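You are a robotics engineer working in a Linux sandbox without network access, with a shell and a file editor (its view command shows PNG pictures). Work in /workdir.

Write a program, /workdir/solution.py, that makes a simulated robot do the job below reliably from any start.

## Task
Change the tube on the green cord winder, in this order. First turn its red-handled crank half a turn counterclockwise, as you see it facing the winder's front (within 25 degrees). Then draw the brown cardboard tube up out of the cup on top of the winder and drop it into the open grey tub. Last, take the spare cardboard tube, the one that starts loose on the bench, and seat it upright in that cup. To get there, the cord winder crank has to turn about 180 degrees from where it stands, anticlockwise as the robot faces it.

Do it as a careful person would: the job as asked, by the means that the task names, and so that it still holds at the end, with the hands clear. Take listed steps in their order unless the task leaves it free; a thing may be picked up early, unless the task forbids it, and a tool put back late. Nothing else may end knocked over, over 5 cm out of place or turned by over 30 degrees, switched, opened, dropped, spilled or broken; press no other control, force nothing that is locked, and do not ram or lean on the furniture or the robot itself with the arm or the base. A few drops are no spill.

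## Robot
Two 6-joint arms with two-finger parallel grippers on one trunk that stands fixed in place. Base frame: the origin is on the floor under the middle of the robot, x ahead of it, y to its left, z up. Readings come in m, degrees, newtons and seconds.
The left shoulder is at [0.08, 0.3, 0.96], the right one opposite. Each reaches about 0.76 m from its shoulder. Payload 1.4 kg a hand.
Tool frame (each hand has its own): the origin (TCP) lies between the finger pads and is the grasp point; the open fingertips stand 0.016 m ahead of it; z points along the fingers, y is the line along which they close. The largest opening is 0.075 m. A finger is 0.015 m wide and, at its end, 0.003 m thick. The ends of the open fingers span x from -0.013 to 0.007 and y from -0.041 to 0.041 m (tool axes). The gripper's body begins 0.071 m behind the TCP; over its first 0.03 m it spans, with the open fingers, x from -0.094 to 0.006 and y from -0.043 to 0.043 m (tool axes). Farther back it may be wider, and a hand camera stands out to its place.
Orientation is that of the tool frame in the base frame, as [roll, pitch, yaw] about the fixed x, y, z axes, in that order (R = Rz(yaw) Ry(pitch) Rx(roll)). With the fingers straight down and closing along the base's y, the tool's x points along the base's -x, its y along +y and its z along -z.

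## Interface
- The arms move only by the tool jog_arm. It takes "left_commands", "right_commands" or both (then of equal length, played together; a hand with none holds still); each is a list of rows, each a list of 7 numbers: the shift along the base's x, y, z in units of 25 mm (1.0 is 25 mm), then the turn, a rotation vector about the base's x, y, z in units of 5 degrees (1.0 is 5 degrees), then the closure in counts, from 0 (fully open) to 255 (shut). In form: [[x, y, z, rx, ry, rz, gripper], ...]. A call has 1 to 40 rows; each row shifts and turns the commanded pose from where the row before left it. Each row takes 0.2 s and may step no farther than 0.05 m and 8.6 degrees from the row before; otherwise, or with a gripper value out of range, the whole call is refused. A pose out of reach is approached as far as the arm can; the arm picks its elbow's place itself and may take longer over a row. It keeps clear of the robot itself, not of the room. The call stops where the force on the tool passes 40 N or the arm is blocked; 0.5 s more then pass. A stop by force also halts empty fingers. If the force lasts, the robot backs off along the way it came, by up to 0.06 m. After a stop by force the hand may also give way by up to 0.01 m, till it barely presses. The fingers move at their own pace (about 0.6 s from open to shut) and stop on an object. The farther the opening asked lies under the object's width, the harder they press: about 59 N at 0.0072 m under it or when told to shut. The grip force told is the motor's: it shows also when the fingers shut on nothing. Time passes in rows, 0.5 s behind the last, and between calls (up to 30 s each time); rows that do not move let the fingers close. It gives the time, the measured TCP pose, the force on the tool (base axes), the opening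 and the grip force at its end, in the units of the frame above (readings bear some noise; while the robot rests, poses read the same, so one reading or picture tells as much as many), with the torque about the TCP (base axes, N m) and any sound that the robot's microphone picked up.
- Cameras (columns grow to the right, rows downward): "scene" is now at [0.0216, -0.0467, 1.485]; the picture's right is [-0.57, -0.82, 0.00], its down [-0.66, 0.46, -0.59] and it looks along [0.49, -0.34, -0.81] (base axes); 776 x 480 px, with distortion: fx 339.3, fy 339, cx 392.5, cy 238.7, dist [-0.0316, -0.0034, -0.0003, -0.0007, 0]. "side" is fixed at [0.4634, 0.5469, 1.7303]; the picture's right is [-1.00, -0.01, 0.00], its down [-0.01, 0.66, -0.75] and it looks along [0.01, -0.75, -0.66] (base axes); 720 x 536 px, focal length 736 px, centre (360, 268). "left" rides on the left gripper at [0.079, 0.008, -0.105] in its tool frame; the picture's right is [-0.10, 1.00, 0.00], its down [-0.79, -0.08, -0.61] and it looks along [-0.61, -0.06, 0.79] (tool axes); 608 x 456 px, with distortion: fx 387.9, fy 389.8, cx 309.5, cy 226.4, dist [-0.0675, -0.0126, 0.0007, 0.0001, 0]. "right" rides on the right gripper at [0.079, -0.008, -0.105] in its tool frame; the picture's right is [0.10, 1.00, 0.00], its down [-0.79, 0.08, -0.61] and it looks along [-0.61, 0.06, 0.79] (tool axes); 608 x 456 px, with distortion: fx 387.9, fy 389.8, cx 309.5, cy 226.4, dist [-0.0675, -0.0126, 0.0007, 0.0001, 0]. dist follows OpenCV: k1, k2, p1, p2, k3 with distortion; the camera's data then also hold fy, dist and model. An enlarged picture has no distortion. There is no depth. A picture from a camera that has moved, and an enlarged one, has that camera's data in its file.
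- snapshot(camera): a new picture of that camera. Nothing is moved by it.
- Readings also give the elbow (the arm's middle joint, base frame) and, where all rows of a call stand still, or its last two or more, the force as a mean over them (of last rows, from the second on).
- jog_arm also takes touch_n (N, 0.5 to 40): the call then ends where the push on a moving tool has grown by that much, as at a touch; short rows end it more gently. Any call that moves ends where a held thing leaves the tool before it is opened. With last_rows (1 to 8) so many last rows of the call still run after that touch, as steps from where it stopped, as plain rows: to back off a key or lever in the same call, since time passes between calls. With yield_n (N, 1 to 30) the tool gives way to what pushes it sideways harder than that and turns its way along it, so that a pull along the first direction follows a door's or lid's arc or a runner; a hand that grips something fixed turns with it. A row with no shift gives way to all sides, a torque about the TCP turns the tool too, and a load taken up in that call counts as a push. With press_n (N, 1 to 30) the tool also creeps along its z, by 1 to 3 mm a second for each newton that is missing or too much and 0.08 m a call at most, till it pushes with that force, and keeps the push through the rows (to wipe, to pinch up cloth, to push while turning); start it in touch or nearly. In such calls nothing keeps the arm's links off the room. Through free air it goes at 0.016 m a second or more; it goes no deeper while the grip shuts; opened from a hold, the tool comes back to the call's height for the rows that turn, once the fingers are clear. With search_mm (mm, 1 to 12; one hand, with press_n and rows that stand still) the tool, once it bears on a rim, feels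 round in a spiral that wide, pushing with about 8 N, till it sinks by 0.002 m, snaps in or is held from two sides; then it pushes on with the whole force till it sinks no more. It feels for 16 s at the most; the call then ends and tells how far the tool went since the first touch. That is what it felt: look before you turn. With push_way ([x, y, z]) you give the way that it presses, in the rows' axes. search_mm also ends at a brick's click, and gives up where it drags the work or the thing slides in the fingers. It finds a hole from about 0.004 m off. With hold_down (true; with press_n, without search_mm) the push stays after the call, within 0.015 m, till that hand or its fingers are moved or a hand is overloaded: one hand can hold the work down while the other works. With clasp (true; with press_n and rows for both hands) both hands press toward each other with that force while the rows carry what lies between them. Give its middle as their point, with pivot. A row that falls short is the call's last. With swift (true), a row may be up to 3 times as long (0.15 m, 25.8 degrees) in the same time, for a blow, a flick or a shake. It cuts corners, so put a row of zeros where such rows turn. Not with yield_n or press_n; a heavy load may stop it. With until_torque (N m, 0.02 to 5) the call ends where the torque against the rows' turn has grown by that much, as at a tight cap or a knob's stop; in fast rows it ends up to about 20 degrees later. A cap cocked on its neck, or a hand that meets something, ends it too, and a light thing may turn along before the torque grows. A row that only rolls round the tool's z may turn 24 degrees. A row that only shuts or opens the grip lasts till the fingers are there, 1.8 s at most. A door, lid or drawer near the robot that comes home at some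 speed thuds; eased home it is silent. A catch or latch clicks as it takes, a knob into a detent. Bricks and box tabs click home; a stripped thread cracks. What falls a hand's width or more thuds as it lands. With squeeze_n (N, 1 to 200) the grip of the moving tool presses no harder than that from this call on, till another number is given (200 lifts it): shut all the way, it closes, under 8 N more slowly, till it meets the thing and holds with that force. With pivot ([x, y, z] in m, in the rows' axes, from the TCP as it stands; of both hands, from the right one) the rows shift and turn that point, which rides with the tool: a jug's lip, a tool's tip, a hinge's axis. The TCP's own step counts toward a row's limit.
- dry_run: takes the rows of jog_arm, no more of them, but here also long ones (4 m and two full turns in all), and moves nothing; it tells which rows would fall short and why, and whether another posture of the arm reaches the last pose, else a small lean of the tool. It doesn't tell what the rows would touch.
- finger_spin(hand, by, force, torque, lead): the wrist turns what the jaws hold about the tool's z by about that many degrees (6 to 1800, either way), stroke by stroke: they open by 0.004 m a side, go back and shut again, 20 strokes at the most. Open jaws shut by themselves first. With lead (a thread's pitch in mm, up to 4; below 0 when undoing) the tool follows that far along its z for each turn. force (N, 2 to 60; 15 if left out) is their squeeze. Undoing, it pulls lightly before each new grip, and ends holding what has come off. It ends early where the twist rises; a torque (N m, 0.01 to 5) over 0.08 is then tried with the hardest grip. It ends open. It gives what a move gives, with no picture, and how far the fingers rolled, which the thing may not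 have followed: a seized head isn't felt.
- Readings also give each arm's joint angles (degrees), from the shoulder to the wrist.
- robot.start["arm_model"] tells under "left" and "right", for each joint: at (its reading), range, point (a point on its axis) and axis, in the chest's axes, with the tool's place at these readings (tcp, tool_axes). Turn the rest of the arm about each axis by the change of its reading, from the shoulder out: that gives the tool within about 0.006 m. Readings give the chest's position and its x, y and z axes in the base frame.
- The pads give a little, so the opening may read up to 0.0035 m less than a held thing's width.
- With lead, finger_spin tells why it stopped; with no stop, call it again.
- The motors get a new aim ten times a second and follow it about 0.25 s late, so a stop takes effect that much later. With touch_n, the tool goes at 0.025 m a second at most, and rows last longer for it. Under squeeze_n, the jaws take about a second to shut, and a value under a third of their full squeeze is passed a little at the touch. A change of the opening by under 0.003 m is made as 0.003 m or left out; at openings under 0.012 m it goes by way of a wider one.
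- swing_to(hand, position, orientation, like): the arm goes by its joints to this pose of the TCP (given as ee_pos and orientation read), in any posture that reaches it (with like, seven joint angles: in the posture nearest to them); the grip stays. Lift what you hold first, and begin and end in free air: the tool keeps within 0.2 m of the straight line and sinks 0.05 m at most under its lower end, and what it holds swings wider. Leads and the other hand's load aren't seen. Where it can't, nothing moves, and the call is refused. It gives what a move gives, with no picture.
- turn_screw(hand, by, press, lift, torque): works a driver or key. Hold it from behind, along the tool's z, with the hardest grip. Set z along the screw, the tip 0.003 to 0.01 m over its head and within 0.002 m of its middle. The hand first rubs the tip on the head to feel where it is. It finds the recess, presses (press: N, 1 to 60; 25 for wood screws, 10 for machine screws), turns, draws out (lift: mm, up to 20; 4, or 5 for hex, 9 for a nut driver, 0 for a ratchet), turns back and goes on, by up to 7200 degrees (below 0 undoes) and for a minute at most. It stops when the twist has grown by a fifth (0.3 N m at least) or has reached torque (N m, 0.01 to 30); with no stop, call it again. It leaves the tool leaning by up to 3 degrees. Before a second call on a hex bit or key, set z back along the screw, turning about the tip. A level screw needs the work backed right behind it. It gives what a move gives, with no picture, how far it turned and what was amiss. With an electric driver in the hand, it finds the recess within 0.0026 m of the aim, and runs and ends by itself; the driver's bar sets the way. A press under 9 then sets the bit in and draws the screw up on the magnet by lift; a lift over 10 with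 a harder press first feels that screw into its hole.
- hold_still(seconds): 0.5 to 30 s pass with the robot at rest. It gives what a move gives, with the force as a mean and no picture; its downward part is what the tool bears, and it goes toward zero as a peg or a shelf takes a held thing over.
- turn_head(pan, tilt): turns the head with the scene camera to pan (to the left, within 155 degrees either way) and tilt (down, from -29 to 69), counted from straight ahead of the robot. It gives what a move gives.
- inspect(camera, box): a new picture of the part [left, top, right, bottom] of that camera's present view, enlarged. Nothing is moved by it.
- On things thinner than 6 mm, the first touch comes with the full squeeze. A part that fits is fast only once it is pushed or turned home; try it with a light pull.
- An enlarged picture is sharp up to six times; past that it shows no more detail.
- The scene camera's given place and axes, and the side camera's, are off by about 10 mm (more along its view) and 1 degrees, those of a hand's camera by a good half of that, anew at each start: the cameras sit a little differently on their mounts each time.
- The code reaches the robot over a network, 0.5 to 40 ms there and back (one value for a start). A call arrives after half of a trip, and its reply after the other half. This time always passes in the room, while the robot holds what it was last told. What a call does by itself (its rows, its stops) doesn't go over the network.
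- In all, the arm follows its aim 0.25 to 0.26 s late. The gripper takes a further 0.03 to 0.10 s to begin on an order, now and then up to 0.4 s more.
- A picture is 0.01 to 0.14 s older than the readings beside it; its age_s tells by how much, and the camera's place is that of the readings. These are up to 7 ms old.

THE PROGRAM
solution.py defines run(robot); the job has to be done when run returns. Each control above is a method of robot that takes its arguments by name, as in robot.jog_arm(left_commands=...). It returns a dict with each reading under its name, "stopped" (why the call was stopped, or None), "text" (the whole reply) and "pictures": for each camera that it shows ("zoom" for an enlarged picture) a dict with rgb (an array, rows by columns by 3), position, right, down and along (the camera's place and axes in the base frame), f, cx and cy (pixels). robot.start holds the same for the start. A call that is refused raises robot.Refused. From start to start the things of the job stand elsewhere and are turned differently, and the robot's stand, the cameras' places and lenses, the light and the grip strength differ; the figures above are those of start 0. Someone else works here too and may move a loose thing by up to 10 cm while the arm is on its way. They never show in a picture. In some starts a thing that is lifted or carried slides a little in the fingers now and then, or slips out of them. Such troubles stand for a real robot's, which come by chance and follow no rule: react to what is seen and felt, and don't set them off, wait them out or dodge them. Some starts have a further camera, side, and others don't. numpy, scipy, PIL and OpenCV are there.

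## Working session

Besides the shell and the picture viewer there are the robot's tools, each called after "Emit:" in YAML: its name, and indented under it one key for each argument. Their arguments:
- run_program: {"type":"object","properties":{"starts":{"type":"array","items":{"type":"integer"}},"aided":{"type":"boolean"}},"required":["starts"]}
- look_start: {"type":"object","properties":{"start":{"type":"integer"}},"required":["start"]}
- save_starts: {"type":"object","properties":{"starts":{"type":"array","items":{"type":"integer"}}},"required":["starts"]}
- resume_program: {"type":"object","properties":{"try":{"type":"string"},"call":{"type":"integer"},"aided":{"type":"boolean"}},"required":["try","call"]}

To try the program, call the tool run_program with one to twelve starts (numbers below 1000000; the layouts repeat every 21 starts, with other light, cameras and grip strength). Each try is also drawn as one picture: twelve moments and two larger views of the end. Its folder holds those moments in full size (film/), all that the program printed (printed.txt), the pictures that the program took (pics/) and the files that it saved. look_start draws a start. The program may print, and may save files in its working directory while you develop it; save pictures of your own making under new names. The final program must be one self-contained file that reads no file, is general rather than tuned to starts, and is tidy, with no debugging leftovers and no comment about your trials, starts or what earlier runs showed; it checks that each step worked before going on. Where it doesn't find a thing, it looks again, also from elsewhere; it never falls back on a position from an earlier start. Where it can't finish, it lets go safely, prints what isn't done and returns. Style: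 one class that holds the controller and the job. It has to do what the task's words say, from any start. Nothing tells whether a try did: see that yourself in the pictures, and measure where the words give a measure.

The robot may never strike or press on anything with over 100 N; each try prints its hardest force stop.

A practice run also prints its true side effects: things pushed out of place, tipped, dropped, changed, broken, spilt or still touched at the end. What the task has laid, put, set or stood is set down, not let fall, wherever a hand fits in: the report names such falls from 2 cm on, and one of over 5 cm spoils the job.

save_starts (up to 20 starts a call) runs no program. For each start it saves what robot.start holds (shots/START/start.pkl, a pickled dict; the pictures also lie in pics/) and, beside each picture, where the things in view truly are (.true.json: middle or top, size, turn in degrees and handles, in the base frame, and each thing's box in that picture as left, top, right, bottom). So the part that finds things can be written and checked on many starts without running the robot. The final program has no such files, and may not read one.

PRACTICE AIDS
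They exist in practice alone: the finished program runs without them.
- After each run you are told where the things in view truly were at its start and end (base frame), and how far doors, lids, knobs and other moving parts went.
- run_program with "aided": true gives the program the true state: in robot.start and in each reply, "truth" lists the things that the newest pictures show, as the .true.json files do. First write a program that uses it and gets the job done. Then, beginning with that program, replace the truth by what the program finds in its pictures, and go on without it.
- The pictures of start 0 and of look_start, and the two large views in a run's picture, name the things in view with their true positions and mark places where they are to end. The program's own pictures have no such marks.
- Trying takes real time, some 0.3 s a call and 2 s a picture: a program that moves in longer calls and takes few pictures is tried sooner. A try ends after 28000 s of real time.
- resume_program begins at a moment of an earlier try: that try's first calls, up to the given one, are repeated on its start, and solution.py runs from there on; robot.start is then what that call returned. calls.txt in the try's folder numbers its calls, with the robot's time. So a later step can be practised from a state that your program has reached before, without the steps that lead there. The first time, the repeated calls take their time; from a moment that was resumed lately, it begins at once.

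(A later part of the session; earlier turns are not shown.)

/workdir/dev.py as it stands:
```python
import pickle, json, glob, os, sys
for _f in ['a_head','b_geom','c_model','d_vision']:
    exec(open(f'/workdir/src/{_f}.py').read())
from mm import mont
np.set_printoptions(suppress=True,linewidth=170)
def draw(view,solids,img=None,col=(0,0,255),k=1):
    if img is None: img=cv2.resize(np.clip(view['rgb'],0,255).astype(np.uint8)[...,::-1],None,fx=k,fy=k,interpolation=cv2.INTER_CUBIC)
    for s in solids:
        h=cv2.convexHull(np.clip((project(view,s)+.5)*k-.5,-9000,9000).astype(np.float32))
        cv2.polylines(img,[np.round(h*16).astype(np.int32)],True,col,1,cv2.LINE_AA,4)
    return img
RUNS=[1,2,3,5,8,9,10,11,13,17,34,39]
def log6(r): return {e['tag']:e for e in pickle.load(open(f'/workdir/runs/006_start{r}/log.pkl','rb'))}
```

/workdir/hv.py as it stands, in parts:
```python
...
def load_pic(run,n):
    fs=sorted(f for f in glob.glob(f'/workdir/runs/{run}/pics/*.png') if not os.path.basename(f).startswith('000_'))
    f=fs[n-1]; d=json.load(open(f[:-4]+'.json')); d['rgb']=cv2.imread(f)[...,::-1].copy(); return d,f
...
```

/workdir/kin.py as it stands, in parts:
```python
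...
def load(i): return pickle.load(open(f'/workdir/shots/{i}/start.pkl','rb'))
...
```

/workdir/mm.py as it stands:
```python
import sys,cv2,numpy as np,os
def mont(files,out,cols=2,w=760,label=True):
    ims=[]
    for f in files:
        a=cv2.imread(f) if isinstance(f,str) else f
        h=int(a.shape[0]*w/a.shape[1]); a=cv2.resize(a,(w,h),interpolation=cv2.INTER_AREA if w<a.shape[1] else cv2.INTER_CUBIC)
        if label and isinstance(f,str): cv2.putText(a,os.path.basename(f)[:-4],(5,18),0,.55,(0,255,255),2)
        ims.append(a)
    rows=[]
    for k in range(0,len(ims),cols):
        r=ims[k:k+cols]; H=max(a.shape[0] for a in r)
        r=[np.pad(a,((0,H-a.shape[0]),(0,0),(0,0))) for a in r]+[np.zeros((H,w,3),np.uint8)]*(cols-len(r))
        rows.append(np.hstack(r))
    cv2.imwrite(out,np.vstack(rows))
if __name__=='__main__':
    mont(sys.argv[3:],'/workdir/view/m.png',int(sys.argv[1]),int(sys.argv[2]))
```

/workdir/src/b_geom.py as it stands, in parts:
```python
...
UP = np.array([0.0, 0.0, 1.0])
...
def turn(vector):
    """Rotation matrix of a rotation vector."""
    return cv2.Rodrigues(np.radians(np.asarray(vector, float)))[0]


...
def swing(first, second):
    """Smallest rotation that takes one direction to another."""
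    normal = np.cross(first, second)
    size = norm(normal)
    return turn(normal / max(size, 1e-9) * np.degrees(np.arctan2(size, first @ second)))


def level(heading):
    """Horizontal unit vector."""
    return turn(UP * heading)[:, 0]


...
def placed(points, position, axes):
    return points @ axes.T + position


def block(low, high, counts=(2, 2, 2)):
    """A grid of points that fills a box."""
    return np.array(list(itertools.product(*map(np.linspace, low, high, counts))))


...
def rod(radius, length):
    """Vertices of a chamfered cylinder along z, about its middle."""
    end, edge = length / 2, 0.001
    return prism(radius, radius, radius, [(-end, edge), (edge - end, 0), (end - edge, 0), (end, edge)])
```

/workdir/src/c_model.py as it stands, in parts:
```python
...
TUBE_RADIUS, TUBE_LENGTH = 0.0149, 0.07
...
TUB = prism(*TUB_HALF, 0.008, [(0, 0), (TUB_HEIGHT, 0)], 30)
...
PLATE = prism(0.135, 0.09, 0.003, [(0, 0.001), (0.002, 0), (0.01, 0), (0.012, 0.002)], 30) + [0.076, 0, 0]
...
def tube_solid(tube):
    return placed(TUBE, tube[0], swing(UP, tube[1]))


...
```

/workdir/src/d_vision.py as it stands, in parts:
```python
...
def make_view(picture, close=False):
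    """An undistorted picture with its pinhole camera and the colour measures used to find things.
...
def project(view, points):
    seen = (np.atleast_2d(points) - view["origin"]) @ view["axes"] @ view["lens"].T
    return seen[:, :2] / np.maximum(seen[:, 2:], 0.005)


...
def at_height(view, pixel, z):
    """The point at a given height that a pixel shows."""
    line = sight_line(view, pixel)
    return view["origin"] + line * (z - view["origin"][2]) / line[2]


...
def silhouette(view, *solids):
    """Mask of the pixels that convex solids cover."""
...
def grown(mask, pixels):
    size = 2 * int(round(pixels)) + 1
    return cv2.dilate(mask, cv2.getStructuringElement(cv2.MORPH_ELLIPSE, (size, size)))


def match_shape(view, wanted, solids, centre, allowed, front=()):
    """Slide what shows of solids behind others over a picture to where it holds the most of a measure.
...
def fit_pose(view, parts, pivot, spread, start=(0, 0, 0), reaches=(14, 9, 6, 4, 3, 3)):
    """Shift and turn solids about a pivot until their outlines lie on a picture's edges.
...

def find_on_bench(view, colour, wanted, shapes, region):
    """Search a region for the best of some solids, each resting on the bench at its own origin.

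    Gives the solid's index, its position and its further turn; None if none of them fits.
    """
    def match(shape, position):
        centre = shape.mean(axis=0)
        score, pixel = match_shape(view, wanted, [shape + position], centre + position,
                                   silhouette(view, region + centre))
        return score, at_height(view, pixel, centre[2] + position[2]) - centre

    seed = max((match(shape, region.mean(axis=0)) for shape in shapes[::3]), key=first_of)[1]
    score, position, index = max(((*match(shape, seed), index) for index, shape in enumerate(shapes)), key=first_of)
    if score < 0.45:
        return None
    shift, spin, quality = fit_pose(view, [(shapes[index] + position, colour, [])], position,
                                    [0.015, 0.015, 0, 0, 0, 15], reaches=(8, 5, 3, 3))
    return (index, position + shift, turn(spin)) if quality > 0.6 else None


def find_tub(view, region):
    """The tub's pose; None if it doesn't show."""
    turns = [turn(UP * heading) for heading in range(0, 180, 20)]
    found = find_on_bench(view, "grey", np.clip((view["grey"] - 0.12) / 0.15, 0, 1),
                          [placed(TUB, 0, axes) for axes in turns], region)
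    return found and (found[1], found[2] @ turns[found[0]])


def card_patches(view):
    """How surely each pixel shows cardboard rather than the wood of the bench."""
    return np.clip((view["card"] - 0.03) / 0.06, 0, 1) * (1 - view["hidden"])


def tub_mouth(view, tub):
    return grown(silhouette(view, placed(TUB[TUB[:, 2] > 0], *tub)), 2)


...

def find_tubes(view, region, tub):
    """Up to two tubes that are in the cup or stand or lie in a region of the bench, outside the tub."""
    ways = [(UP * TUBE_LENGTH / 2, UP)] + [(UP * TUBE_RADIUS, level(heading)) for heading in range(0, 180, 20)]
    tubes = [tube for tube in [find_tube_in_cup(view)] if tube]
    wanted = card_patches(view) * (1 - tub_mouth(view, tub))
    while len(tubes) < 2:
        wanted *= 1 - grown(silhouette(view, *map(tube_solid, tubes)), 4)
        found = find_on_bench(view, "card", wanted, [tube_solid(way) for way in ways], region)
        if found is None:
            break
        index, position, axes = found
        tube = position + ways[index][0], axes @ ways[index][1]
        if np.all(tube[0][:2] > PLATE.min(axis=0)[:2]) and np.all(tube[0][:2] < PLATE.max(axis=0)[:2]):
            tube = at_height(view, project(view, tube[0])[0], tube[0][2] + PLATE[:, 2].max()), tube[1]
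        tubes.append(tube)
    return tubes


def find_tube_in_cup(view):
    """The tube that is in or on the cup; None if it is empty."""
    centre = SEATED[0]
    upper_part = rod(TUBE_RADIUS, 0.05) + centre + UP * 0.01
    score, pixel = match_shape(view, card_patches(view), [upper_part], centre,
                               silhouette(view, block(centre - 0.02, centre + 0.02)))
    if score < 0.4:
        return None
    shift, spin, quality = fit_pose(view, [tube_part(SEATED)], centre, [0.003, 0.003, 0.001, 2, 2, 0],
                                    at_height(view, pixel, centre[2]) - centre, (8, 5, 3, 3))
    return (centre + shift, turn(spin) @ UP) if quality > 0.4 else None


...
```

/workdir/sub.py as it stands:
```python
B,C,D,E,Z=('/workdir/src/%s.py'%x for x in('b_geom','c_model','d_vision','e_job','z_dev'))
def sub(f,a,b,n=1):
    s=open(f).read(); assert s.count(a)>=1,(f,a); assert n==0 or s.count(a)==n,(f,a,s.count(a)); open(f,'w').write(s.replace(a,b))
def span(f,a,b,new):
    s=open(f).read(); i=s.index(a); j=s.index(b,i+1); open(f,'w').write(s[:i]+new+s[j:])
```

Emit:
run_program:
  starts: [108,110,111,112,113,115,117,118]

```text
start 108: the program ran to its end; ended at 134 s after 95 calls; force stops 0; side effects: none; picture: runs/009_start108/film.png
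truly, at the start (base frame, m): cord winder crank middle [0.561, -0.25, 0.997], turned to -0.0 degrees (shut 0.0, open 360.0); cardboard core middle [0.64, -0.25, 1.051], turned 180.0 degrees; tag tub middle [0.7, 0.065, 0.89], turned -154.0 degrees; cardboard core middle [0.631, -0.121, 0.895], turned 40.0 degrees; cord winder cup seat top [0.64, -0.25, 1.015], turned -90.0 degrees; cord winder cup middle [0.64, -0.25, 1.021], turned to -0.0 degrees (shut 0.0, open 360.0); bare screen middle [0.75, 0.3, 0.871], turned -90.0 degrees; cone of draw cord middle [0.79, -0.274, 0.933], turned 180.0 degrees
truly, at the end (base frame, m): cord winder crank middle [0.561, -0.249, 0.933], turned to -178.5 degrees (shut 0.0, open 360.0); cardboard core middle [0.706, 0.071, 0.899], turned 31.0 degrees; tag tub middle [0.7, 0.065, 0.89], turned -154.0 degrees; cardboard core middle [0.639, -0.25, 1.051], turned 48.0 degrees; cord winder cup seat top [0.64, -0.25, 1.015], turned 94.0 degrees; cord winder cup middle [0.64, -0.25, 1.021], turned to -535.6 degrees (shut 0.0, open 360.0)
truly, parts that move: cord winder crank turns from 0 (shut) to 360 (open) degrees: -0 at the start, -178.5 to 0.1 on the way, -178.5 at the end; cord winder cup turns from 0 (shut) to 360 (open) degrees: -0 at the start, -535.6 to 0.2 on the way, -535.6 at the end; ticket printer clear key slides from 0 (shut) to 2 (open) mm: -0 at the start, -0 to -0 on the way, -0 at the end; ticket printer seven key slides from 0 (shut) to 2 (open) mm: -0 at the start, -0 to -0 on the way, -0 at the end; ticket printer four key slides from 0 (shut) to 2 (open) mm: -0 at the start, -0 to -0 on the way, -0 at the end; ticket printer one key slides from 0 (shut) to 2 (open) mm: -0 at the start, -0 to -0 on the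 way, -0 at the end; ticket printer zero key slides from 0 (shut) to 2 (open) mm: -0 at the start, -0 to -0 on the way, -0 at the end; ticket printer eight key slides from 0 (shut) to 2 (open) mm: -0 at the start, -0 to -0 on the way, -0 at the end
Done: drawing the arms back
Done: finding the things
Done: turning the crank
Done: dropping the old tube into the tub
Done: seating the spare tube

start 110: the program ran to its end; ended at 150 s after 116 calls; force stops 0; side effects: none; picture: runs/009_start110/film.png
truly, at the start (base frame, m): cord winder crank middle [0.511, -0.2, 0.997], turned to -0.0 degrees (shut 0.0, open 360.0); cardboard core middle [0.59, -0.2, 1.051], turned 180.0 degrees; tag tub middle [0.664, 0.086, 0.89], turned 170.0 degrees; cardboard core middle [0.545, -0.063, 0.895], turned -160.0 degrees; cord winder cup seat top [0.59, -0.2, 1.015], turned -90.0 degrees; cord winder cup middle [0.59, -0.2, 1.021], turned to -0.0 degrees (shut 0.0, open 360.0); bare screen middle [0.7, 0.35, 0.871], turned -90.0 degrees; cone of draw cord middle [0.74, -0.146, 0.932], turned 180.0 degrees; ticket printer clear key middle [0.699, -0.539, 0.928], slid to -0.0 (shut 0.0, open 0.002); ticket printer seven key middle [0.713, -0.539, 0.941], slid to -0.0 (shut 0.0, open 0.002); ticket printer zero key middle [0.699, -0.56, 0.928], slid to -0.0 (shut 0.0, open 0.002); ticket printer eight key middle [0.713, -0.56, 0.941], slid to -0.0 (shut 0.0, open 0.002); ticket printer four key middle [0.727, -0.539, 0.954], slid to -0.0 (shut 0.0, open 0.002); ticket printer ok key middle [0.699, -0.581, 0.928], slid to -0.0 (shut 0.0, open 0.002); ticket printer five key middle [0.727, -0.56, 0.954], slid to -0.0 (shut 0.0, open 0.002); ticket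 printer nine key middle [0.713, -0.581, 0.941], slid to -0.0 (shut 0.0, open 0.002)
truly, at the end (base frame, m): cord winder crank middle [0.511, -0.2, 0.933], turned to -180.5 degrees (shut 0.0, open 360.0); cardboard core middle [0.66, 0.081, 0.899], turned 19.0 degrees; tag tub middle [0.664, 0.086, 0.89], turned 170.0 degrees; cardboard core middle [0.59, -0.2, 1.051], turned -170.0 degrees; cord winder cup seat top [0.59, -0.2, 1.015], turned 89.0 degrees; cord winder cup middle [0.59, -0.2, 1.021], turned to -541.5 degrees (shut 0.0, open 360.0); ticket printer clear key middle [0.699, -0.539, 0.928], slid to -0.0 (shut 0.0, open 0.002); ticket printer zero key middle [0.699, -0.56, 0.928], slid to -0.0 (shut 0.0, open 0.002); ticket printer seven key middle [0.713, -0.539, 0.941], slid to -0.0 (shut 0.0, open 0.002)
truly, parts that move: cord winder crank turns from 0 (shut) to 360 (open) degrees: -0 at the start, -180.7 to -0 on the way, -180.5 at the end; cord winder cup turns from 0 (shut) to 360 (open) degrees: -0 at the start, -542 to -0 on the way, -541.5 at the end; ticket printer clear key slides from 0 (shut) to 2 (open) mm: -0 at the start, -0 to -0 on the way, -0 at the end; ticket printer seven key slides from 0 (shut) to 2 (open) mm: -0 at the start, -0 to -0 on the way, -0 at the end; ticket printer zero key slides from 0 (shut) to 2 (open) mm: -0 at the start, -0 to -0 on the way, -0 at the end; ticket printer eight key slides from 0 (shut) to 2 (open) mm: -0 at the start, -0 to -0 on the way, -0 at the end; ticket printer four key slides from 0 (shut) to 2 (open) mm: -0 at the start, -0 to -0 on the way, -0 at the end; ticket printer ok key slides from 0 (shut) to 2 (open) mm: -0 at the start, -0 to -0 on the way, -0 at the end
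Done: drawing the arms back
Done: finding the things
Done: turning the crank
Done: dropping the old tube into the tub
Done: seating the spare tube

start 111: the program ran to its end; ended at 111 s after 66 calls; force stops 0; side effects: none; picture: runs/009_start111/film.png
truly, at the start (base frame, m): cord winder crank middle [0.561, -0.15, 0.997], turned to -0.0 degrees (shut 0.0, open 360.0); cardboard core middle [0.64, -0.15, 1.051], turned 180.0 degrees; tag tub middle [0.566, 0.153, 0.89], turned 51.0 degrees; cardboard core middle [0.66, 0.009, 0.895], turned -178.0 degrees; cord winder cup seat top [0.64, -0.15, 1.015], turned -90.0 degrees; cord winder cup middle [0.64, -0.15, 1.021], turned to -0.0 degrees (shut 0.0, open 360.0); bare screen middle [0.75, 0.4, 0.871], turned -90.0 degrees; ticket printer clear key middle [0.749, -0.489, 0.928], slid to -0.0 (shut 0.0, open 0.002); ticket printer zero key middle [0.749, -0.51, 0.928], slid to -0.0 (shut 0.0, open 0.002); ticket printer seven key middle [0.763, -0.489, 0.941], slid to -0.0 (shut 0.0, open 0.002); ticket printer ok key middle [0.749, -0.531, 0.928], slid to -0.0 (shut 0.0, open 0.002); ticket printer eight key middle [0.763, -0.51, 0.941], slid to -0.0 (shut 0.0, open 0.002); ticket printer four key middle [0.777, -0.489, 0.954], slid to -0.0 (shut 0.0, open 0.002); ticket printer nine key middle [0.763, -0.531, 0.941], slid to -0.0 (shut 0.0, open 0.002); ticket printer five key middle [0.777, -0.51, 0.954], slid to -0.0 (shut 0.0, open 0.002); ticket printer one key middle [0.791, -0.489, 0.967], slid to -0.0 (shut 0.0, open 0.002)
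truly, at the end (base frame, m): cord winder crank middle [0.561, -0.148, 0.933], turned to -175.7 degrees (shut 0.0, open 360.0); cardboard core middle [0.564, 0.159, 0.899], turned 40.0 degrees; tag tub middle [0.566, 0.153, 0.89], turned 51.0 degrees; cardboard core middle [0.66, 0.009, 0.895], turned -178.0 degrees; cord winder cup seat top [0.64, -0.15, 1.015], turned 103.0 degrees
truly, parts that move: cord winder crank turns from 0 (shut) to 360 (open) degrees: -0 at the start, -180.3 to -0 on the way, -175.7 at the end; cord winder cup turns from 0 (shut) to 360 (open) degrees: -0 at the start, -540.9 to -0 on the way, -527.2 at the end; ticket printer clear key slides from 0 (shut) to 2 (open) mm: -0 at the start, -0 to -0 on the way, -0 at the end; ticket printer zero key slides from 0 (shut) to 2 (open) mm: -0 at the start, -0 to -0 on the way, -0 at the end; ticket printer seven key slides from 0 (shut) to 2 (open) mm: -0 at the start, -0 to -0 on the way, -0 at the end; ticket printer ok key slides from 0 (shut) to 2 (open) mm: -0 at the start, -0 to -0 on the way, -0 at the end; ticket printer eight key slides from 0 (shut) to 2 (open) mm: -0 at the start, -0 to -0 on the way, -0 at the end; ticket printer four key slides from 0 (shut) to 2 (open) mm: -0 at the start, -0 to -0 on the way, -0 at the end
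Done: drawing the arms back
Done: finding the things
Done: turning the crank
Done: dropping the old tube into the tub
Looking again: no hand can get at the spare tube
Looking again: no hand can get at the spare tube
Looking again: no hand can get at the spare tube
Looking again: no hand can get at the spare tube
Looking again: no hand can get at the spare tube
Looking again: no hand can get at the spare tube
Looking again: no hand can get at the spare tube
Looking again: no hand can get at the spare tube
Looking again: no hand can get at the spare tube
Not done: seating the spare tube

start 112: the program ran to its end; ended at 130 s after 95 calls; force stops 0; side effects: none; picture: runs/009_start112/film.png
truly, at the start (base frame, m): cord winder crank middle [0.511, -0.2, 0.997], turned to -0.0 degrees (shut 0.0, open 360.0); cardboard core middle [0.59, -0.2, 1.051], turned 180.0 degrees; tag tub middle [0.657, 0.092, 0.89], turned 34.0 degrees; cardboard core middle [0.466, -0.047, 0.895], turned 99.0 degrees; cord winder cup seat top [0.59, -0.2, 1.015], turned -90.0 degrees; cord winder cup middle [0.59, -0.2, 1.021], turned to -0.0 degrees (shut 0.0, open 360.0); bare screen middle [0.7, 0.35, 0.871], turned -90.0 degrees; cone of draw cord middle [0.74, -0.151, 0.933], turned 180.0 degrees; ticket printer seven key middle [0.713, -0.539, 0.941], slid to -0.0 (shut 0.0, open 0.002); ticket printer zero key middle [0.699, -0.56, 0.928], slid to -0.0 (shut 0.0, open 0.002); ticket printer eight key middle [0.713, -0.56, 0.941], slid to -0.0 (shut 0.0, open 0.002); ticket printer four key middle [0.727, -0.539, 0.954], slid to -0.0 (shut 0.0, open 0.002); ticket printer ok key middle [0.699, -0.581, 0.928], slid to -0.0 (shut 0.0, open 0.002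); ticket printer five key middle [0.727, -0.56, 0.954], slid to -0.0 (shut 0.0, open 0.002); ticket printer nine key middle [0.713, -0.581, 0.941], slid to -0.0 (shut 0.0, open 0.002); ticket printer one key middle [0.741, -0.539, 0.967], slid to -0.0 (shut 0.0, open 0.002)
truly, at the end (base frame, m): cord winder crank middle [0.511, -0.199, 0.933], turned to -177.8 degrees (shut 0.0, open 360.0); cardboard core middle [0.669, 0.1, 0.899], turned 30.0 degrees; tag tub middle [0.657, 0.092, 0.89], turned 34.0 degrees; cardboard core middle [0.589, -0.198, 1.051], turned 78.0 degrees; cord winder cup seat top [0.59, -0.2, 1.015], turned 97.0 degrees; cord winder cup middle [0.59, -0.2, 1.021], turned to -533.3 degrees (shut 0.0, open 360.0); ticket printer clear key middle [0.699, -0.539, 0.928], slid to -0.0 (shut 0.0, open 0.002); ticket printer zero key middle [0.699, -0.56, 0.928], slid to -0.0 (shut 0.0, open 0.002); ticket printer seven key middle [0.713, -0.539, 0.941], slid to -0.0 (shut 0.0, open 0.002)
truly, parts that move: cord winder crank turns from 0 (shut) to 360 (open) degrees: -0 at the start, -177.8 to -0 on the way, -177.8 at the end; cord winder cup turns from 0 (shut) to 360 (open) degrees: -0 at the start, -533.3 to 0.1 on the way, -533.3 at the end; ticket printer seven key slides from 0 (shut) to 2 (open) mm: -0 at the start, -0 to -0 on the way, -0 at the end; ticket printer zero key slides from 0 (shut) to 2 (open) mm: -0 at the start, -0 to -0 on the way, -0 at the end; ticket printer eight key slides from 0 (shut) to 2 (open) mm: -0 at the start, -0 to -0 on the way, -0 at the end; ticket printer four key slides from 0 (shut) to 2 (open) mm: -0 at the start, -0 to -0 on the way, -0 at the end; ticket printer ok key slides from 0 (shut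) to 2 (open) mm: -0 at the start, -0 to -0 on the way, -0 at the end; ticket printer five key slides from 0 (shut) to 2 (open) mm: -0 at the start, -0 to -0 on the way, -0 at the end
Done: drawing the arms back
Done: finding the things
Done: turning the crank
Done: dropping the old tube into the tub
Done: seating the spare tube

start 113: the program ran to its end; ended at 121 s after 74 calls; force stops 0; side effects: none; picture: runs/009_start113/film.png
truly, at the start (base frame, m): cord winder crank middle [0.561, -0.15, 0.997], turned to -0.0 degrees (shut 0.0, open 360.0); cardboard core middle [0.637, -0.154, 1.051], turned 8.0 degrees; tag tub middle [0.689, 0.166, 0.89], turned -23.0 degrees; cardboard core middle [0.53, 0.012, 0.895], turned -167.0 degrees; cord winder cup seat top [0.64, -0.15, 1.015], turned -90.0 degrees; cord winder cup middle [0.64, -0.15, 1.021], turned to -0.0 degrees (shut 0.0, open 360.0); bare screen middle [0.75, 0.4, 0.871], turned -90.0 degrees; ticket printer clear key middle [0.749, -0.489, 0.928], slid to -0.0 (shut 0.0, open 0.002); ticket printer zero key middle [0.749, -0.51, 0.928], slid to -0.0 (shut 0.0, open 0.002); ticket printer seven key middle [0.763, -0.489, 0.941], slid to -0.0 (shut 0.0, open 0.002); ticket printer ok key middle [0.749, -0.531, 0.928], slid to -0.0 (shut 0.0, open 0.002); ticket printer eight key middle [0.763, -0.51, 0.941], slid to -0.0 (shut 0.0, open 0.002); ticket printer four key middle [0.777, -0.489, 0.954], slid to -0.0 (shut 0.0, open 0.002); ticket printer nine key middle [0.763, -0.531, 0.941], slid to -0.0 (shut 0.0, open 0.002); ticket printer five key middle [0.777, -0.51, 0.954], slid to -0.0 (shut 0.0, open 0.002); cone of draw cord middle [0.811, -0.15, 0.933],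 turned 180.0 degrees
truly, at the end (base frame, m): cord winder crank middle [0.561, -0.15, 0.933], turned to -179.3 degrees (shut 0.0, open 360.0); cardboard core middle [0.664, 0.006, 0.895], turned -158.0 degrees; tag tub middle [0.689, 0.166, 0.89], turned -23.0 degrees; cardboard core middle [0.53, 0.012, 0.895], turned -167.0 degrees; cord winder cup seat top [0.64, -0.15, 1.015], turned 92.0 degrees
truly, parts that move: cord winder crank turns from 0 (shut) to 360 (open) degrees: -0 at the start, -184.3 to -0 on the way, -179.3 at the end; cord winder cup turns from 0 (shut) to 360 (open) degrees: -0 at the start, -552.8 to -0 on the way, -538 at the end; ticket printer clear key slides from 0 (shut) to 2 (open) mm: -0 at the start, -0 to -0 on the way, -0 at the end; ticket printer zero key slides from 0 (shut) to 2 (open) mm: -0 at the start, -0 to -0 on the way, -0 at the end; ticket printer seven key slides from 0 (shut) to 2 (open) mm: -0 at the start, -0 to -0 on the way, -0 at the end; ticket printer ok key slides from 0 (shut) to 2 (open) mm: -0 at the start, -0 to -0 on the way, -0 at the end; ticket printer eight key slides from 0 (shut) to 2 (open) mm: -0 at the start, -0 to -0 on the way, -0 at the end; ticket printer four key slides from 0 (shut) to 2 (open) mm: -0 at the start, -0 to -0 on the way, -0 at the end
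Done: drawing the arms back
Done: finding the things
Done: turning the crank
Looking again: no hand can get at the old tube
Looking again: no hand can get at the old tube
Looking again: no hand can get at the old tube
Looking again: no hand can get at the old tube
Looking again: no hand can get at the old tube
Looking again: no hand can get at the old tube
Looking again: no hand can get at the old tube
Looking again: no hand can get at the old tube
Not done: dropping the old tube into the tub; seating the spare tube

start 115: the program ran to its end; ended at 132 s after 87 calls; force stops 0; side effects: none; picture: runs/009_start115/film.png
truly, at the start (base frame, m): cord winder crank middle [0.561, -0.15, 0.997], turned to -0.0 degrees (shut 0.0, open 360.0); cardboard core middle [0.64, -0.15, 1.051], turned 180.0 degrees; tag tub middle [0.716, 0.111, 0.89], turned -174.0 degrees; cardboard core middle [0.543, -0.049, 0.895], turned 113.0 degrees; cord winder cup seat top [0.64, -0.15, 1.015], turned -90.0 degrees; cord winder cup middle [0.64, -0.15, 1.021], turned to -0.0 degrees (shut 0.0, open 360.0); bare screen middle [0.75, 0.4, 0.871], turned -90.0 degrees; cone of draw cord middle [0.761, -0.15, 0.933], turned -180.0 degrees; ticket printer clear key middle [0.749, -0.489, 0.928], slid to -0.0 (shut 0.0, open 0.002); ticket printer zero key middle [0.749, -0.51, 0.928], slid to -0.0 (shut 0.0, open 0.002); ticket printer seven key middle [0.763, -0.489, 0.941], slid to -0.0 (shut 0.0, open 0.002); ticket printer ok key middle [0.749, -0.531, 0.928], slid to -0.0 (shut 0.0, open 0.002); ticket printer eight key middle [0.763, -0.51, 0.941], slid to -0.0 (shut 0.0, open 0.002); ticket printer four key middle [0.777, -0.489, 0.954], slid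 to -0.0 (shut 0.0, open 0.002); ticket printer nine key middle [0.763, -0.531, 0.941], slid to -0.0 (shut 0.0, open 0.002); ticket printer five key middle [0.777, -0.51, 0.954], slid to -0.0 (shut 0.0, open 0.002)
truly, at the end (base frame, m): cord winder crank middle [0.561, -0.149, 0.933], turned to -178.9 degrees (shut 0.0, open 360.0); cardboard core middle [0.703, 0.109, 0.899], turned 13.0 degrees; tag tub middle [0.716, 0.111, 0.89], turned -174.0 degrees; cardboard core middle [0.64, -0.15, 1.051], turned 105.0 degrees; cord winder cup seat top [0.64, -0.15, 1.015], turned 93.0 degrees; cord winder cup middle [0.64, -0.15, 1.021], turned to -536.6 degrees (shut 0.0, open 360.0)
truly, parts that move: cord winder crank turns from 0 (shut) to 360 (open) degrees: -0 at the start, -178.9 to -0 on the way, -178.9 at the end; cord winder cup turns from 0 (shut) to 360 (open) degrees: -0 at the start, -536.6 to -0 on the way, -536.6 at the end; ticket printer clear key slides from 0 (shut) to 2 (open) mm: -0 at the start, -0 to -0 on the way, -0 at the end; ticket printer zero key slides from 0 (shut) to 2 (open) mm: -0 at the start, -0 to -0 on the way, -0 at the end; ticket printer seven key slides from 0 (shut) to 2 (open) mm: -0 at the start, -0 to -0 on the way, -0 at the end; ticket printer ok key slides from 0 (shut) to 2 (open) mm: -0 at the start, -0 to -0 on the way, -0 at the end; ticket printer eight key slides from 0 (shut) to 2 (open) mm: -0 at the start, -0 to -0 on the way, -0 at the end; ticket printer four key slides from 0 (shut) to 2 (open) mm: -0 at the start, -0 to -0 on the way, -0 at the end
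Done: drawing the arms back
Done: finding the things
Done: turning the crank
Done: dropping the old tube into the tub
Done: seating the spare tube

start 117: the program ran to its end; ended at 161 s after 122 calls; force stops 0; side effects: none; picture: runs/009_start117/film.png
truly, at the start (base frame, m): cord winder crank middle [0.511, -0.15, 0.997], turned to -0.0 degrees (shut 0.0, open 360.0); cardboard core middle [0.59, -0.15, 1.051], turned 180.0 degrees; tag tub middle [0.523, 0.107, 0.89], turned 20.0 degrees; cardboard core middle [0.486, -0.053, 0.895], turned 124.0 degrees; cord winder cup seat top [0.59, -0.15, 1.015], turned -90.0 degrees; cord winder cup middle [0.59, -0.15, 1.021], turned to -0.0 degrees (shut 0.0, open 360.0); bare screen middle [0.7, 0.4, 0.871], turned -90.0 degrees; ticket printer clear key middle [0.699, -0.489, 0.928], slid to -0.0 (shut 0.0, open 0.002); ticket printer seven key middle [0.713, -0.489, 0.941], slid to -0.0 (shut 0.0, open 0.002); ticket printer eight key middle [0.713, -0.51, 0.941], slid to -0.0 (shut 0.0, open 0.002); ticket printer four key middle [0.727, -0.489, 0.954], slid to -0.0 (shut 0.0, open 0.002); ticket printer nine key middle [0.713, -0.531, 0.941], slid to -0.0 (shut 0.0, open 0.002); ticket printer five key middle [0.727, -0.51, 0.954], slid to -0.0 (shut 0.0, open 0.002); ticket printer one key middle [0.741, -0.489, 0.967], slid to -0.0 (shut 0.0, open 0.002); cone of draw cord middle [0.772, -0.15, 0.933], turned 180.0 degrees; ticket printer six key middle [0.727, -0.531, 0.954], slid to -0.0 (shut 0.0, open 0.002)
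truly, at the end (base frame, m): cord winder crank middle [0.511, -0.149, 0.933], turned to -178.7 degrees (shut 0.0, open 360.0); cardboard core middle [0.521, 0.108, 0.899], turned 29.0 degrees; tag tub middle [0.523, 0.107, 0.89], turned 20.0 degrees; cardboard core middle [0.592, -0.15, 1.051], turned 136.0 degrees; cord winder cup seat top [0.59, -0.15, 1.015], turned 94.0 degrees; cord winder cup middle [0.59, -0.15, 1.021], turned to -536.1 degrees (shut 0.0, open 360.0); ticket printer clear key middle [0.699, -0.489, 0.928], slid to -0.0 (shut 0.0, open 0.002); ticket printer zero key middle [0.699, -0.51, 0.928], slid to -0.0 (shut 0.0, open 0.002); bare screen middle [0.7, 0.4, 0.871], turned -90.0 degrees
truly, parts that move: cord winder crank turns from 0 (shut) to 360 (open) degrees: -0 at the start, -178.7 to -0 on the way, -178.7 at the end; cord winder cup turns from 0 (shut) to 360 (open) degrees: -0 at the start, -536.2 to -0 on the way, -536.1 at the end; ticket printer clear key slides from 0 (shut) to 2 (open) mm: -0 at the start, -0 to -0 on the way, -0 at the end; ticket printer seven key slides from 0 (shut) to 2 (open) mm: -0 at the start, -0 to -0 on the way, -0 at the end; ticket printer eight key slides from 0 (shut) to 2 (open) mm: -0 at the start, -0 to -0 on the way, -0 at the end; ticket printer four key slides from 0 (shut) to 2 (open) mm: -0 at the start, -0 to -0 on the way, -0 at the end; ticket printer nine key slides from 0 (shut) to 2 (open) mm: -0 at the start, -0 to -0 on the way, -0 at the end; ticket printer five key slides from 0 (shut) to 2 (open) mm: -0 at the start, -0 to -0 on the way, -0 at the end
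Done: drawing the arms back
Done: finding the things
Done: turning the crank
Done: dropping the old tube into the tub
Done: seating the spare tube

start 118: the program ran to its end; ended at 170 s after 127 calls; force stops 0; side effects: none; picture: runs/009_start118/film.png
truly, at the start (base frame, m): cord winder crank middle [0.561, -0.15, 0.997], turned to -0.0 degrees (shut 0.0, open 360.0); cardboard core middle [0.64, -0.15, 1.051], turned 180.0 degrees; tag tub middle [0.694, 0.039, 0.89], turned -179.0 degrees; cardboard core middle [0.557, -0.076, 0.895], turned 127.0 degrees; cord winder cup seat top [0.64, -0.15, 1.015], turned -90.0 degrees; cord winder cup middle [0.64, -0.15, 1.021], turned to -0.0 degrees (shut 0.0, open 360.0); bare screen middle [0.75, 0.4, 0.871], turned -90.0 degrees; ticket printer clear key middle [0.749, -0.489, 0.928], slid to -0.0 (shut 0.0, open 0.002); ticket printer zero key middle [0.749, -0.51, 0.928], slid to -0.0 (shut 0.0, open 0.002); ticket printer seven key middle [0.763, -0.489, 0.941], slid to -0.0 (shut 0.0, open 0.002); ticket printer ok key middle [0.749, -0.531, 0.928], slid to -0.0 (shut 0.0, open 0.002); ticket printer eight key middle [0.763, -0.51, 0.941], slid to -0.0 (shut 0.0, open 0.002); ticket printer four key middle [0.777, -0.489, 0.954], slid to -0.0 (shut 0.0, open 0.002); cone of draw cord middle [0.79, -0.124, 0.933], turned -180.0 degrees; ticket printer nine key middle [0.763, -0.531, 0.941], slid to -0.0 (shut 0.0, open 0.002); ticket printer five key middle [0.777, -0.51, 0.954], slid to -0.0 (shut 0.0, open 0.002)
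truly, at the end (base frame, m): cord winder crank middle [0.561, -0.15, 0.933], turned to -179.2 degrees (shut 0.0, open 360.0); cardboard core middle [0.674, 0.03, 0.899], turned 17.0 degrees; tag tub middle [0.694, 0.039, 0.89], turned -179.0 degrees; cardboard core middle [0.637, -0.151, 1.051], turned 155.0 degrees; cord winder cup seat top [0.64, -0.15, 1.015], turned 92.0 degrees; cord winder cup middle [0.64, -0.15, 1.021], turned to -537.7 degrees (shut 0.0, open 360.0)
truly, parts that move: cord winder crank turns from 0 (shut) to 360 (open) degrees: -0 at the start, -179.3 to -0 on the way, -179.2 at the end; cord winder cup turns from 0 (shut) to 360 (open) degrees: -0 at the start, -537.8 to 0.1 on the way, -537.7 at the end; ticket printer clear key slides from 0 (shut) to 2 (open) mm: -0 at the start, -0 to -0 on the way, -0 at the end; ticket printer zero key slides from 0 (shut) to 2 (open) mm: -0 at the start, -0 to -0 on the way, -0 at the end; ticket printer seven key slides from 0 (shut) to 2 (open) mm: -0 at the start, -0 to -0 on the way, -0 at the end; ticket printer ok key slides from 0 (shut) to 2 (open) mm: -0 at the start, -0 to -0 on the way, -0 at the end; ticket printer eight key slides from 0 (shut) to 2 (open) mm: -0 at the start, -0 to -0 on the way, -0 at the end; ticket printer four key slides from 0 (shut) to 2 (open) mm: -0 at the start, -0 to -0 on the way, -0 at the end
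Done: drawing the arms back
Done: finding the things
Done: turning the crank
Done: dropping the old tube into the tub
Done: seating the spare tube
```

```bash
cd /workdir && python3 rep.py 009 | cut -c1-420; echo; grep 'find_winder\|calibrate\|align' runs/009_start111/dev.txt | cut -c1-110; grep survey runs/009_start111/dev.txt | tail -1;  echo; awk '$1>68 && $1<121' runs/009_start113/dev.txt | cut -c1-165 | head -30
```

```text
009_start108 F 14 
009_start110 F 11 v3:register q0.04; v3:register q0.00; v7:find_tubes q0.68; v13:find_tubes q0.69; v22:find_tub q0.15
009_start111 F 10 v10:find_tubes q0.69; v13:find_tubes q0.66; v20:find_tubes q0.65; 95.6 pick ('no hand can get at the spare tube'); v21:find_tubes q0.67; 95.6 pick ('no hand can get at the spare tube'); 95.6 pick ('no hand can get at the spare tube'); v23:find_tubes q0.69; 95.6 pick ('no hand can get at the spare tube'); 95.6 pick ('no hand can get at the spare tube'); v25:find_tubes q0.69; 95.6 pick ('no hand can g
009_start112 F 10 
009_start113 F 9 v10:find_tubes q0.69; 100.0 set_down:r; 107.6 pick ('no hand can get at the old tube'); 107.6 pick ('no hand can get at the old tube'); 107.6 pick ('no hand can get at the old tube'); 107.6 pick ('no hand can get at the old tube'); 107.6 pick ('no hand can get at the old tube'); 107.6 pick ('no hand can get at the old tube'); 107.6 pick ('no hand can get at the old tube'); 107.6 pick ('no hand can ge
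009_start115 F 14 v11:align q0.61
009_start117 F 12 42.3 set_down:r; 48.5 spare [-105.0, 97.4]>[-60.3, 147.1]
009_start118 F 13 43.7 set_down:r; 48.5 spare [-83.4, 74.4]>[-59.5, 151.0]; v38:find_tubes q0.52

 10.6 find_winder [ 646.8 -140.8  876.5] 0.3 cpu1.7
 13.1 calibrate_hand [1.8 3.5 1.2] 
 16.6   fit 7 find_near<align q0.90 [  4.  -10.8 -29. ] [-0.3  2.9  0.3]
 24.7   fit 9 find_near<align q0.83 [-1.   3.4  0.2] [ 0.7  0.3 -0.1]
 46.0   fit 11 find_near<align q0.82 [ 0.9 -1.1  0.3] [-0.3  0.   0.1]
 70.6   fit 14 find_near<align q0.94 [-6.9 -0.7 -1.1] [-0.7 -0.2 -0. ]
 72.2   fit 15 find_near<align q1.00 [ 0.5 -0.5  0.3] [-0.2  0.1  0. ]
 95.6 survey crank 175.9 tub [-74. 305.] 51 spare [ 44.9 161.5  14.9][1.   0.03 0.  ] 

 73.5 jog n17 [-56 -13 221] h15 d21 r-0 err [-3 -2  0] F[-9 -3 -4] gap 75.0  
 73.5   fit 14 find_near<align q1.00 [-4.1  3.5 -5.1] [ 0.4 -0.2  0.1]
 75.3 jog n6 [  2   1 206] h15 d21 r-0 err [-3 -3  0] F[-7 -2 -3] gap 75.0  
 75.3   fit 15 find_near<align q0.94 [-1.3  1.5  1. ] [ 0.1 -0.1  0. ]
 76.9 creep [  6   5 208] h15 d21 r-0 off [0.8 0.9 1.5] cmd [ 1  1 -3] 
 81.1 jog n3 [  5   4 207] h15 d21 r-0 err [-2 -1  1] F[-5  0  0] gap 28.5  
 84.0 creep [  5   5 252] h15 d21 r0 off [-0.3  0.8  0.7] cmd [2 1 1] 
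 84.0   fit 16 find_near<check_held q1.00 [1.  0.4 0.8] [-0.3 -1.4 -0.1]
 84.0 check_held [14.1 -0.2  4.1][-0.93  0.02 -0.37] slide 2.1 foot [  4.5   4.  202.6] 
 84.0 pick == done right None 
 84.0 drop_into_tub == done right False 
 84.0 plan_spot (array([0.015, 0.15 , 0.   ]), True) 
 84.0 plan_route [-101  -24  382] > [ 19 153 111] > [ 19 153  71] cpu2.1
 91.6 jog n23 [ 18 151  81] h27 d25 r0 err [ 0 -2 10] F[2 1 2] gap 28.3  
 91.6   fit 17 find_near<check_held q0.92 [-0.1  0.5 -0.2] [ 0.  -0.2  0. ]
 91.6 check_held [14.2  0.3  4.3][-0.93  0.02 -0.37] slide 0.6 foot [ 15.  148.8  31.6] 
 92.6 jog n1 [ 18 151  67] h27 d25 r0 err [ 0 -2  5] F[2 1 3] gap 28.3  
 92.6   fit 18 find_near<check_held q0.92 [ 0.2 -0.4 -0.1] [-0.   0.1 -0. ]
 92.6 check_held [14.3 -0.1  4.4][-0.93  0.02 -0.37] slide 0.4 foot [ 14.8 148.3  17.1] 
 97.1 creep [ 22 155  51] h28 d22 r-0 off [3.6 2.2 2.8] cmd [ -8  -2 -19] 
 98.2 jog n2 [ 22 155  51] h28 d22 r-0 err [ 8  2 18] F[5 2 3] gap 55.4  
100.0 jog n6 [-26 129  63] h27 d26 r0 err [ 0  0 -8] F[ 8  3 -1] gap 55.4  
100.0 set_down == done right None cpu2.7
100.0 plan_route [-70 107 143] > [-390 -277  364] > [-340 -277  234] 
107.6 jog n32 [-344 -274  231] h0 d21 r-3 err [-3  3 -2] F[ 0 -4  2] gap 55.4  
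107.6 survey crank 179.5 tub [ 50. 317.] 156 old [ 48.2 157.7  14.9][1.   0.01 0.  ] spare [-110.   162.9   35. ][0. 0. 1.] cpu2.1
107.6 RAISE in pick RuntimeError('no hand can get at the old tube') None ['chest axes: [[1.0, 0.0, 0.0], [0.0, 1.0, 0.0], [0.0, 0.0, 1.0]]', 'head pan, tilt: [0.1, 4
107.6   fit 20 find_on_bench<find_tubes q0.70 [-0.1  1.1  0. ] [-0.  -0.   0.5]
107.6 survey crank 179.5 tub [ 50. 317.] 156 old [ 47.5 157.6  14.9][1.   0.01 0.  ] spare [-110.2  162.8   35. ][0. 0. 1.] cpu1.6
107.6 RAISE in pick RuntimeError('no hand can get at the old tube') None ['chest axes: [[1.0, 0.0, 0.0], [0.0, 1.0, 0.0], [0.0, 0.0, 1.0]]', 'head pan, tilt: [0.1, 4
```

```bash
cd /workdir && python3 - <<'EOF'
from sub import *
span(D,'def find_on_bench(','def card_patches(','''def find_on_bench(view, colour, wanted, shapes, region):
    """Search a region for the best of some solids, each resting on the bench at its own origin.

    Gives how well it fits, the solid's index, its position and its further turn.
    """
    def match(shape, position):
        centre = shape.mean(axis=0)
        score, pixel = match_shape(view, wanted, [shape + position], centre + position,
                                   silhouette(view, region + centre))
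        return score, at_height(view, pixel, centre[2] + position[2]) - centre

    seed = max((match(shape, region.mean(axis=0)) for shape in shapes[::3]), key=first_of)[1]
    score, position, index = max(((*match(shape, seed), index) for index, shape in enumerate(shapes)), key=first_of)
    if score < 0.45:
        return 0.0, index, position, np.eye(3)
    shift, spin, quality = fit_pose(view, [(shapes[index] + position, colour, [])], position,
                                    [0.015, 0.015, 0, 0, 0, 15], reaches=(8, 5, 3, 3))
    return quality, index, position + shift, turn(spin)


def find_tub(view, region):
    """The tub's pose; None if it doesn't show."""
    turns = [turn(UP * heading) for heading in range(0, 180, 20)]
    quality, index, position, axes = find_on_bench(view, "grey", np.clip((view["grey"] - 0.12) / 0.15, 0, 1),
                                                   [placed(TUB, 0, axes) for axes in turns], region)
    return (position, axes @ turns[index]) if quality > 0.6 else None


''')
span(D,'def find_tubes(','def find_tube_in_cup(','''def end_contrast(view, tube):
    """How much a tube's visible end differs in brightness from its side.

    From above, this is what tells a standing tube from one that lies along the line of sight.
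    """
    axis = tube[1] * np.sign(tube[1] @ (view["origin"] - tube[0]))
    end, collar = (silhouette(view, placed(rod(0.012, length), tube[0] + axis * (TUBE_LENGTH - length) / 2,
                                           swing(UP, axis))) for length in (0.002, 0.022))
    patches = end > 0, collar > grown(end, 2)
    return abs(np.diff([np.log(view["rgb"][patch].mean() + 5) for patch in patches])[0]) if all(map(np.any, patches)) else 0


def find_loose_tube(view, wanted, region):
    """The likeliest tube that stands or lies in a region of the bench; None if there is none."""
    guesses = []
    for ways in ([(UP * TUBE_LENGTH / 2, UP)], [(UP * TUBE_RADIUS, level(angle)) for angle in range(0, 180, 20)]):
        quality, index, position, axes = find_on_bench(view, "card", wanted, list(map(tube_solid, ways)), region)
        if quality > 0.6:
            tube = position + ways[index][0], axes @ ways[index][1]
            guesses.append((quality + 2 * end_contrast(view, tube), tube))
    if not guesses:
        return None
    centre, axis = max(guesses, key=first_of)[1]
    on_plate = np.all(centre[:2] > PLATE.min(axis=0)[:2]) and np.all(centre[:2] < PLATE.max(axis=0)[:2])
    return at_height(view, project(view, centre)[0], centre[2] + on_plate * PLATE[:, 2].max()), axis


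def find_tubes(view, region, tub):
    """Up to two tubes that are in the cup or in a region of the bench, outside the tub."""
    tubes = [tube for tube in [find_tube_in_cup(view)] if tube]
    wanted = card_patches(view) * (1 - tub_mouth(view, tub))
    while len(tubes) < 2:
        tube = find_loose_tube(view, wanted * (1 - grown(silhouette(view, *map(tube_solid, tubes)), 4)), region)
        if tube is None:
            break
        tubes.append(tube)
    return tubes


''')
EOF
cat >> hv.py <<'EOF'
def head_cases(run,last=99):
    V={e['n']:e for e in pickle.load(open(f'/workdir/runs/{run}/views.pkl','rb'))}
    for n in sorted(V):
        d,f=load_pic(run,n)
        if 'zoom' in f and n>3 and abs(V[n]['lens'][0,0]/V[4]['lens'][0,0]-1)<.05:
            v=make_view(d); v['origin'],v['axes']=V[n]['origin'],V[n]['axes']; yield n,v
EOF
cat > t22.py <<'EOF'
from hv import *
region=block([-.143,-.55,0],[.36,.7,0])
for run in sorted(os.listdir('runs')):
  if not run.startswith(tuple(sys.argv[1:])): continue
  cs=list(head_cases(run)); 
  for n,v in cs[:1]+[c for c in cs if c[0]>18][:1]:
    tub=find_tub(v,region)
    if tub is None: print(run,n,'no tub'); continue
    t=find_tube_in_cup(v); wanted=card_patches(v)*(1-tub_mouth(v,tub))
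    if t: wanted*=1-grown(silhouette(v,tube_solid(t)),4)
    o=[]
    for ways in ([(UP*TUBE_LENGTH/2,UP)],[(UP*TUBE_RADIUS,level(a)) for a in range(0,180,20)]):
        q,i,p,ax=find_on_bench(v,'card',wanted,list(map(tube_solid,ways)),region); t=p+ways[i][0],ax@ways[i][1]
        o.append('q%.2f c%.2f'%(q,end_contrast(v,t)))
    print(run[-3:],n,' / '.join(o),end=' | ')
  print()
EOF
python3 t22.py 007 008 009; python3 mm.py 2 500 runs/009_start110/v002.jpg runs/009_start110/v003.jpg
```

```text
105 4 q0.89 c0.28 / q0.99 c0.05 | 105 19 q0.85 c0.28 / q0.99 c0.05 | 
106 4 q0.86 c0.37 / q0.83 c0.03 | 106 25 q0.87 c0.36 / q0.87 c0.01 | 
107 4 q0.85 c0.35 / q0.95 c0.02 | 107 19 q0.93 c0.32 / q0.80 c0.02 | 
109 4 q0.85 c0.31 / q0.88 c0.03 | 109 22 q0.61 c0.32 / q0.65 c0.04 | 
114 4 q0.83 c0.27 / q0.85 c0.01 | 114 19 q0.73 c0.29 / q0.70 c0.03 | 
116 4 q0.81 c0.30 / q0.86 c0.02 | 116 19 q0.97 c0.25 / q0.83 c0.03 | 
108 4 q0.88 c0.28 / q0.80 c0.01 | 108 19 q0.90 c0.29 / q0.81 c0.03 | 

111 4 q0.87 c0.33 / q0.76 c0.01 | 111 19 q0.90 c0.33 / q0.71 c0.02 | 
112 4 q0.91 c0.39 / q0.74 c0.01 | 112 19 q0.93 c0.39 / q0.72 c0.01 | 
113 4 q0.86 c0.33 / q0.91 c0.00 | 113 19 q0.88 c0.26 / q0.82 c0.03 | 
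115 4 q0.81 c0.35 / q0.86 c0.02 | 115 19 q0.85 c0.36 / q0.85 c0.02 | 
117 4 q0.90 c0.35 / q0.73 c0.01 | 117 19 q0.93 c0.34 / q0.85 c0.01 | 
118 4 q0.87 c0.27 / q0.98 c0.02 | 118 19 q0.89 c0.27 / q0.97 c0.03 | 
```

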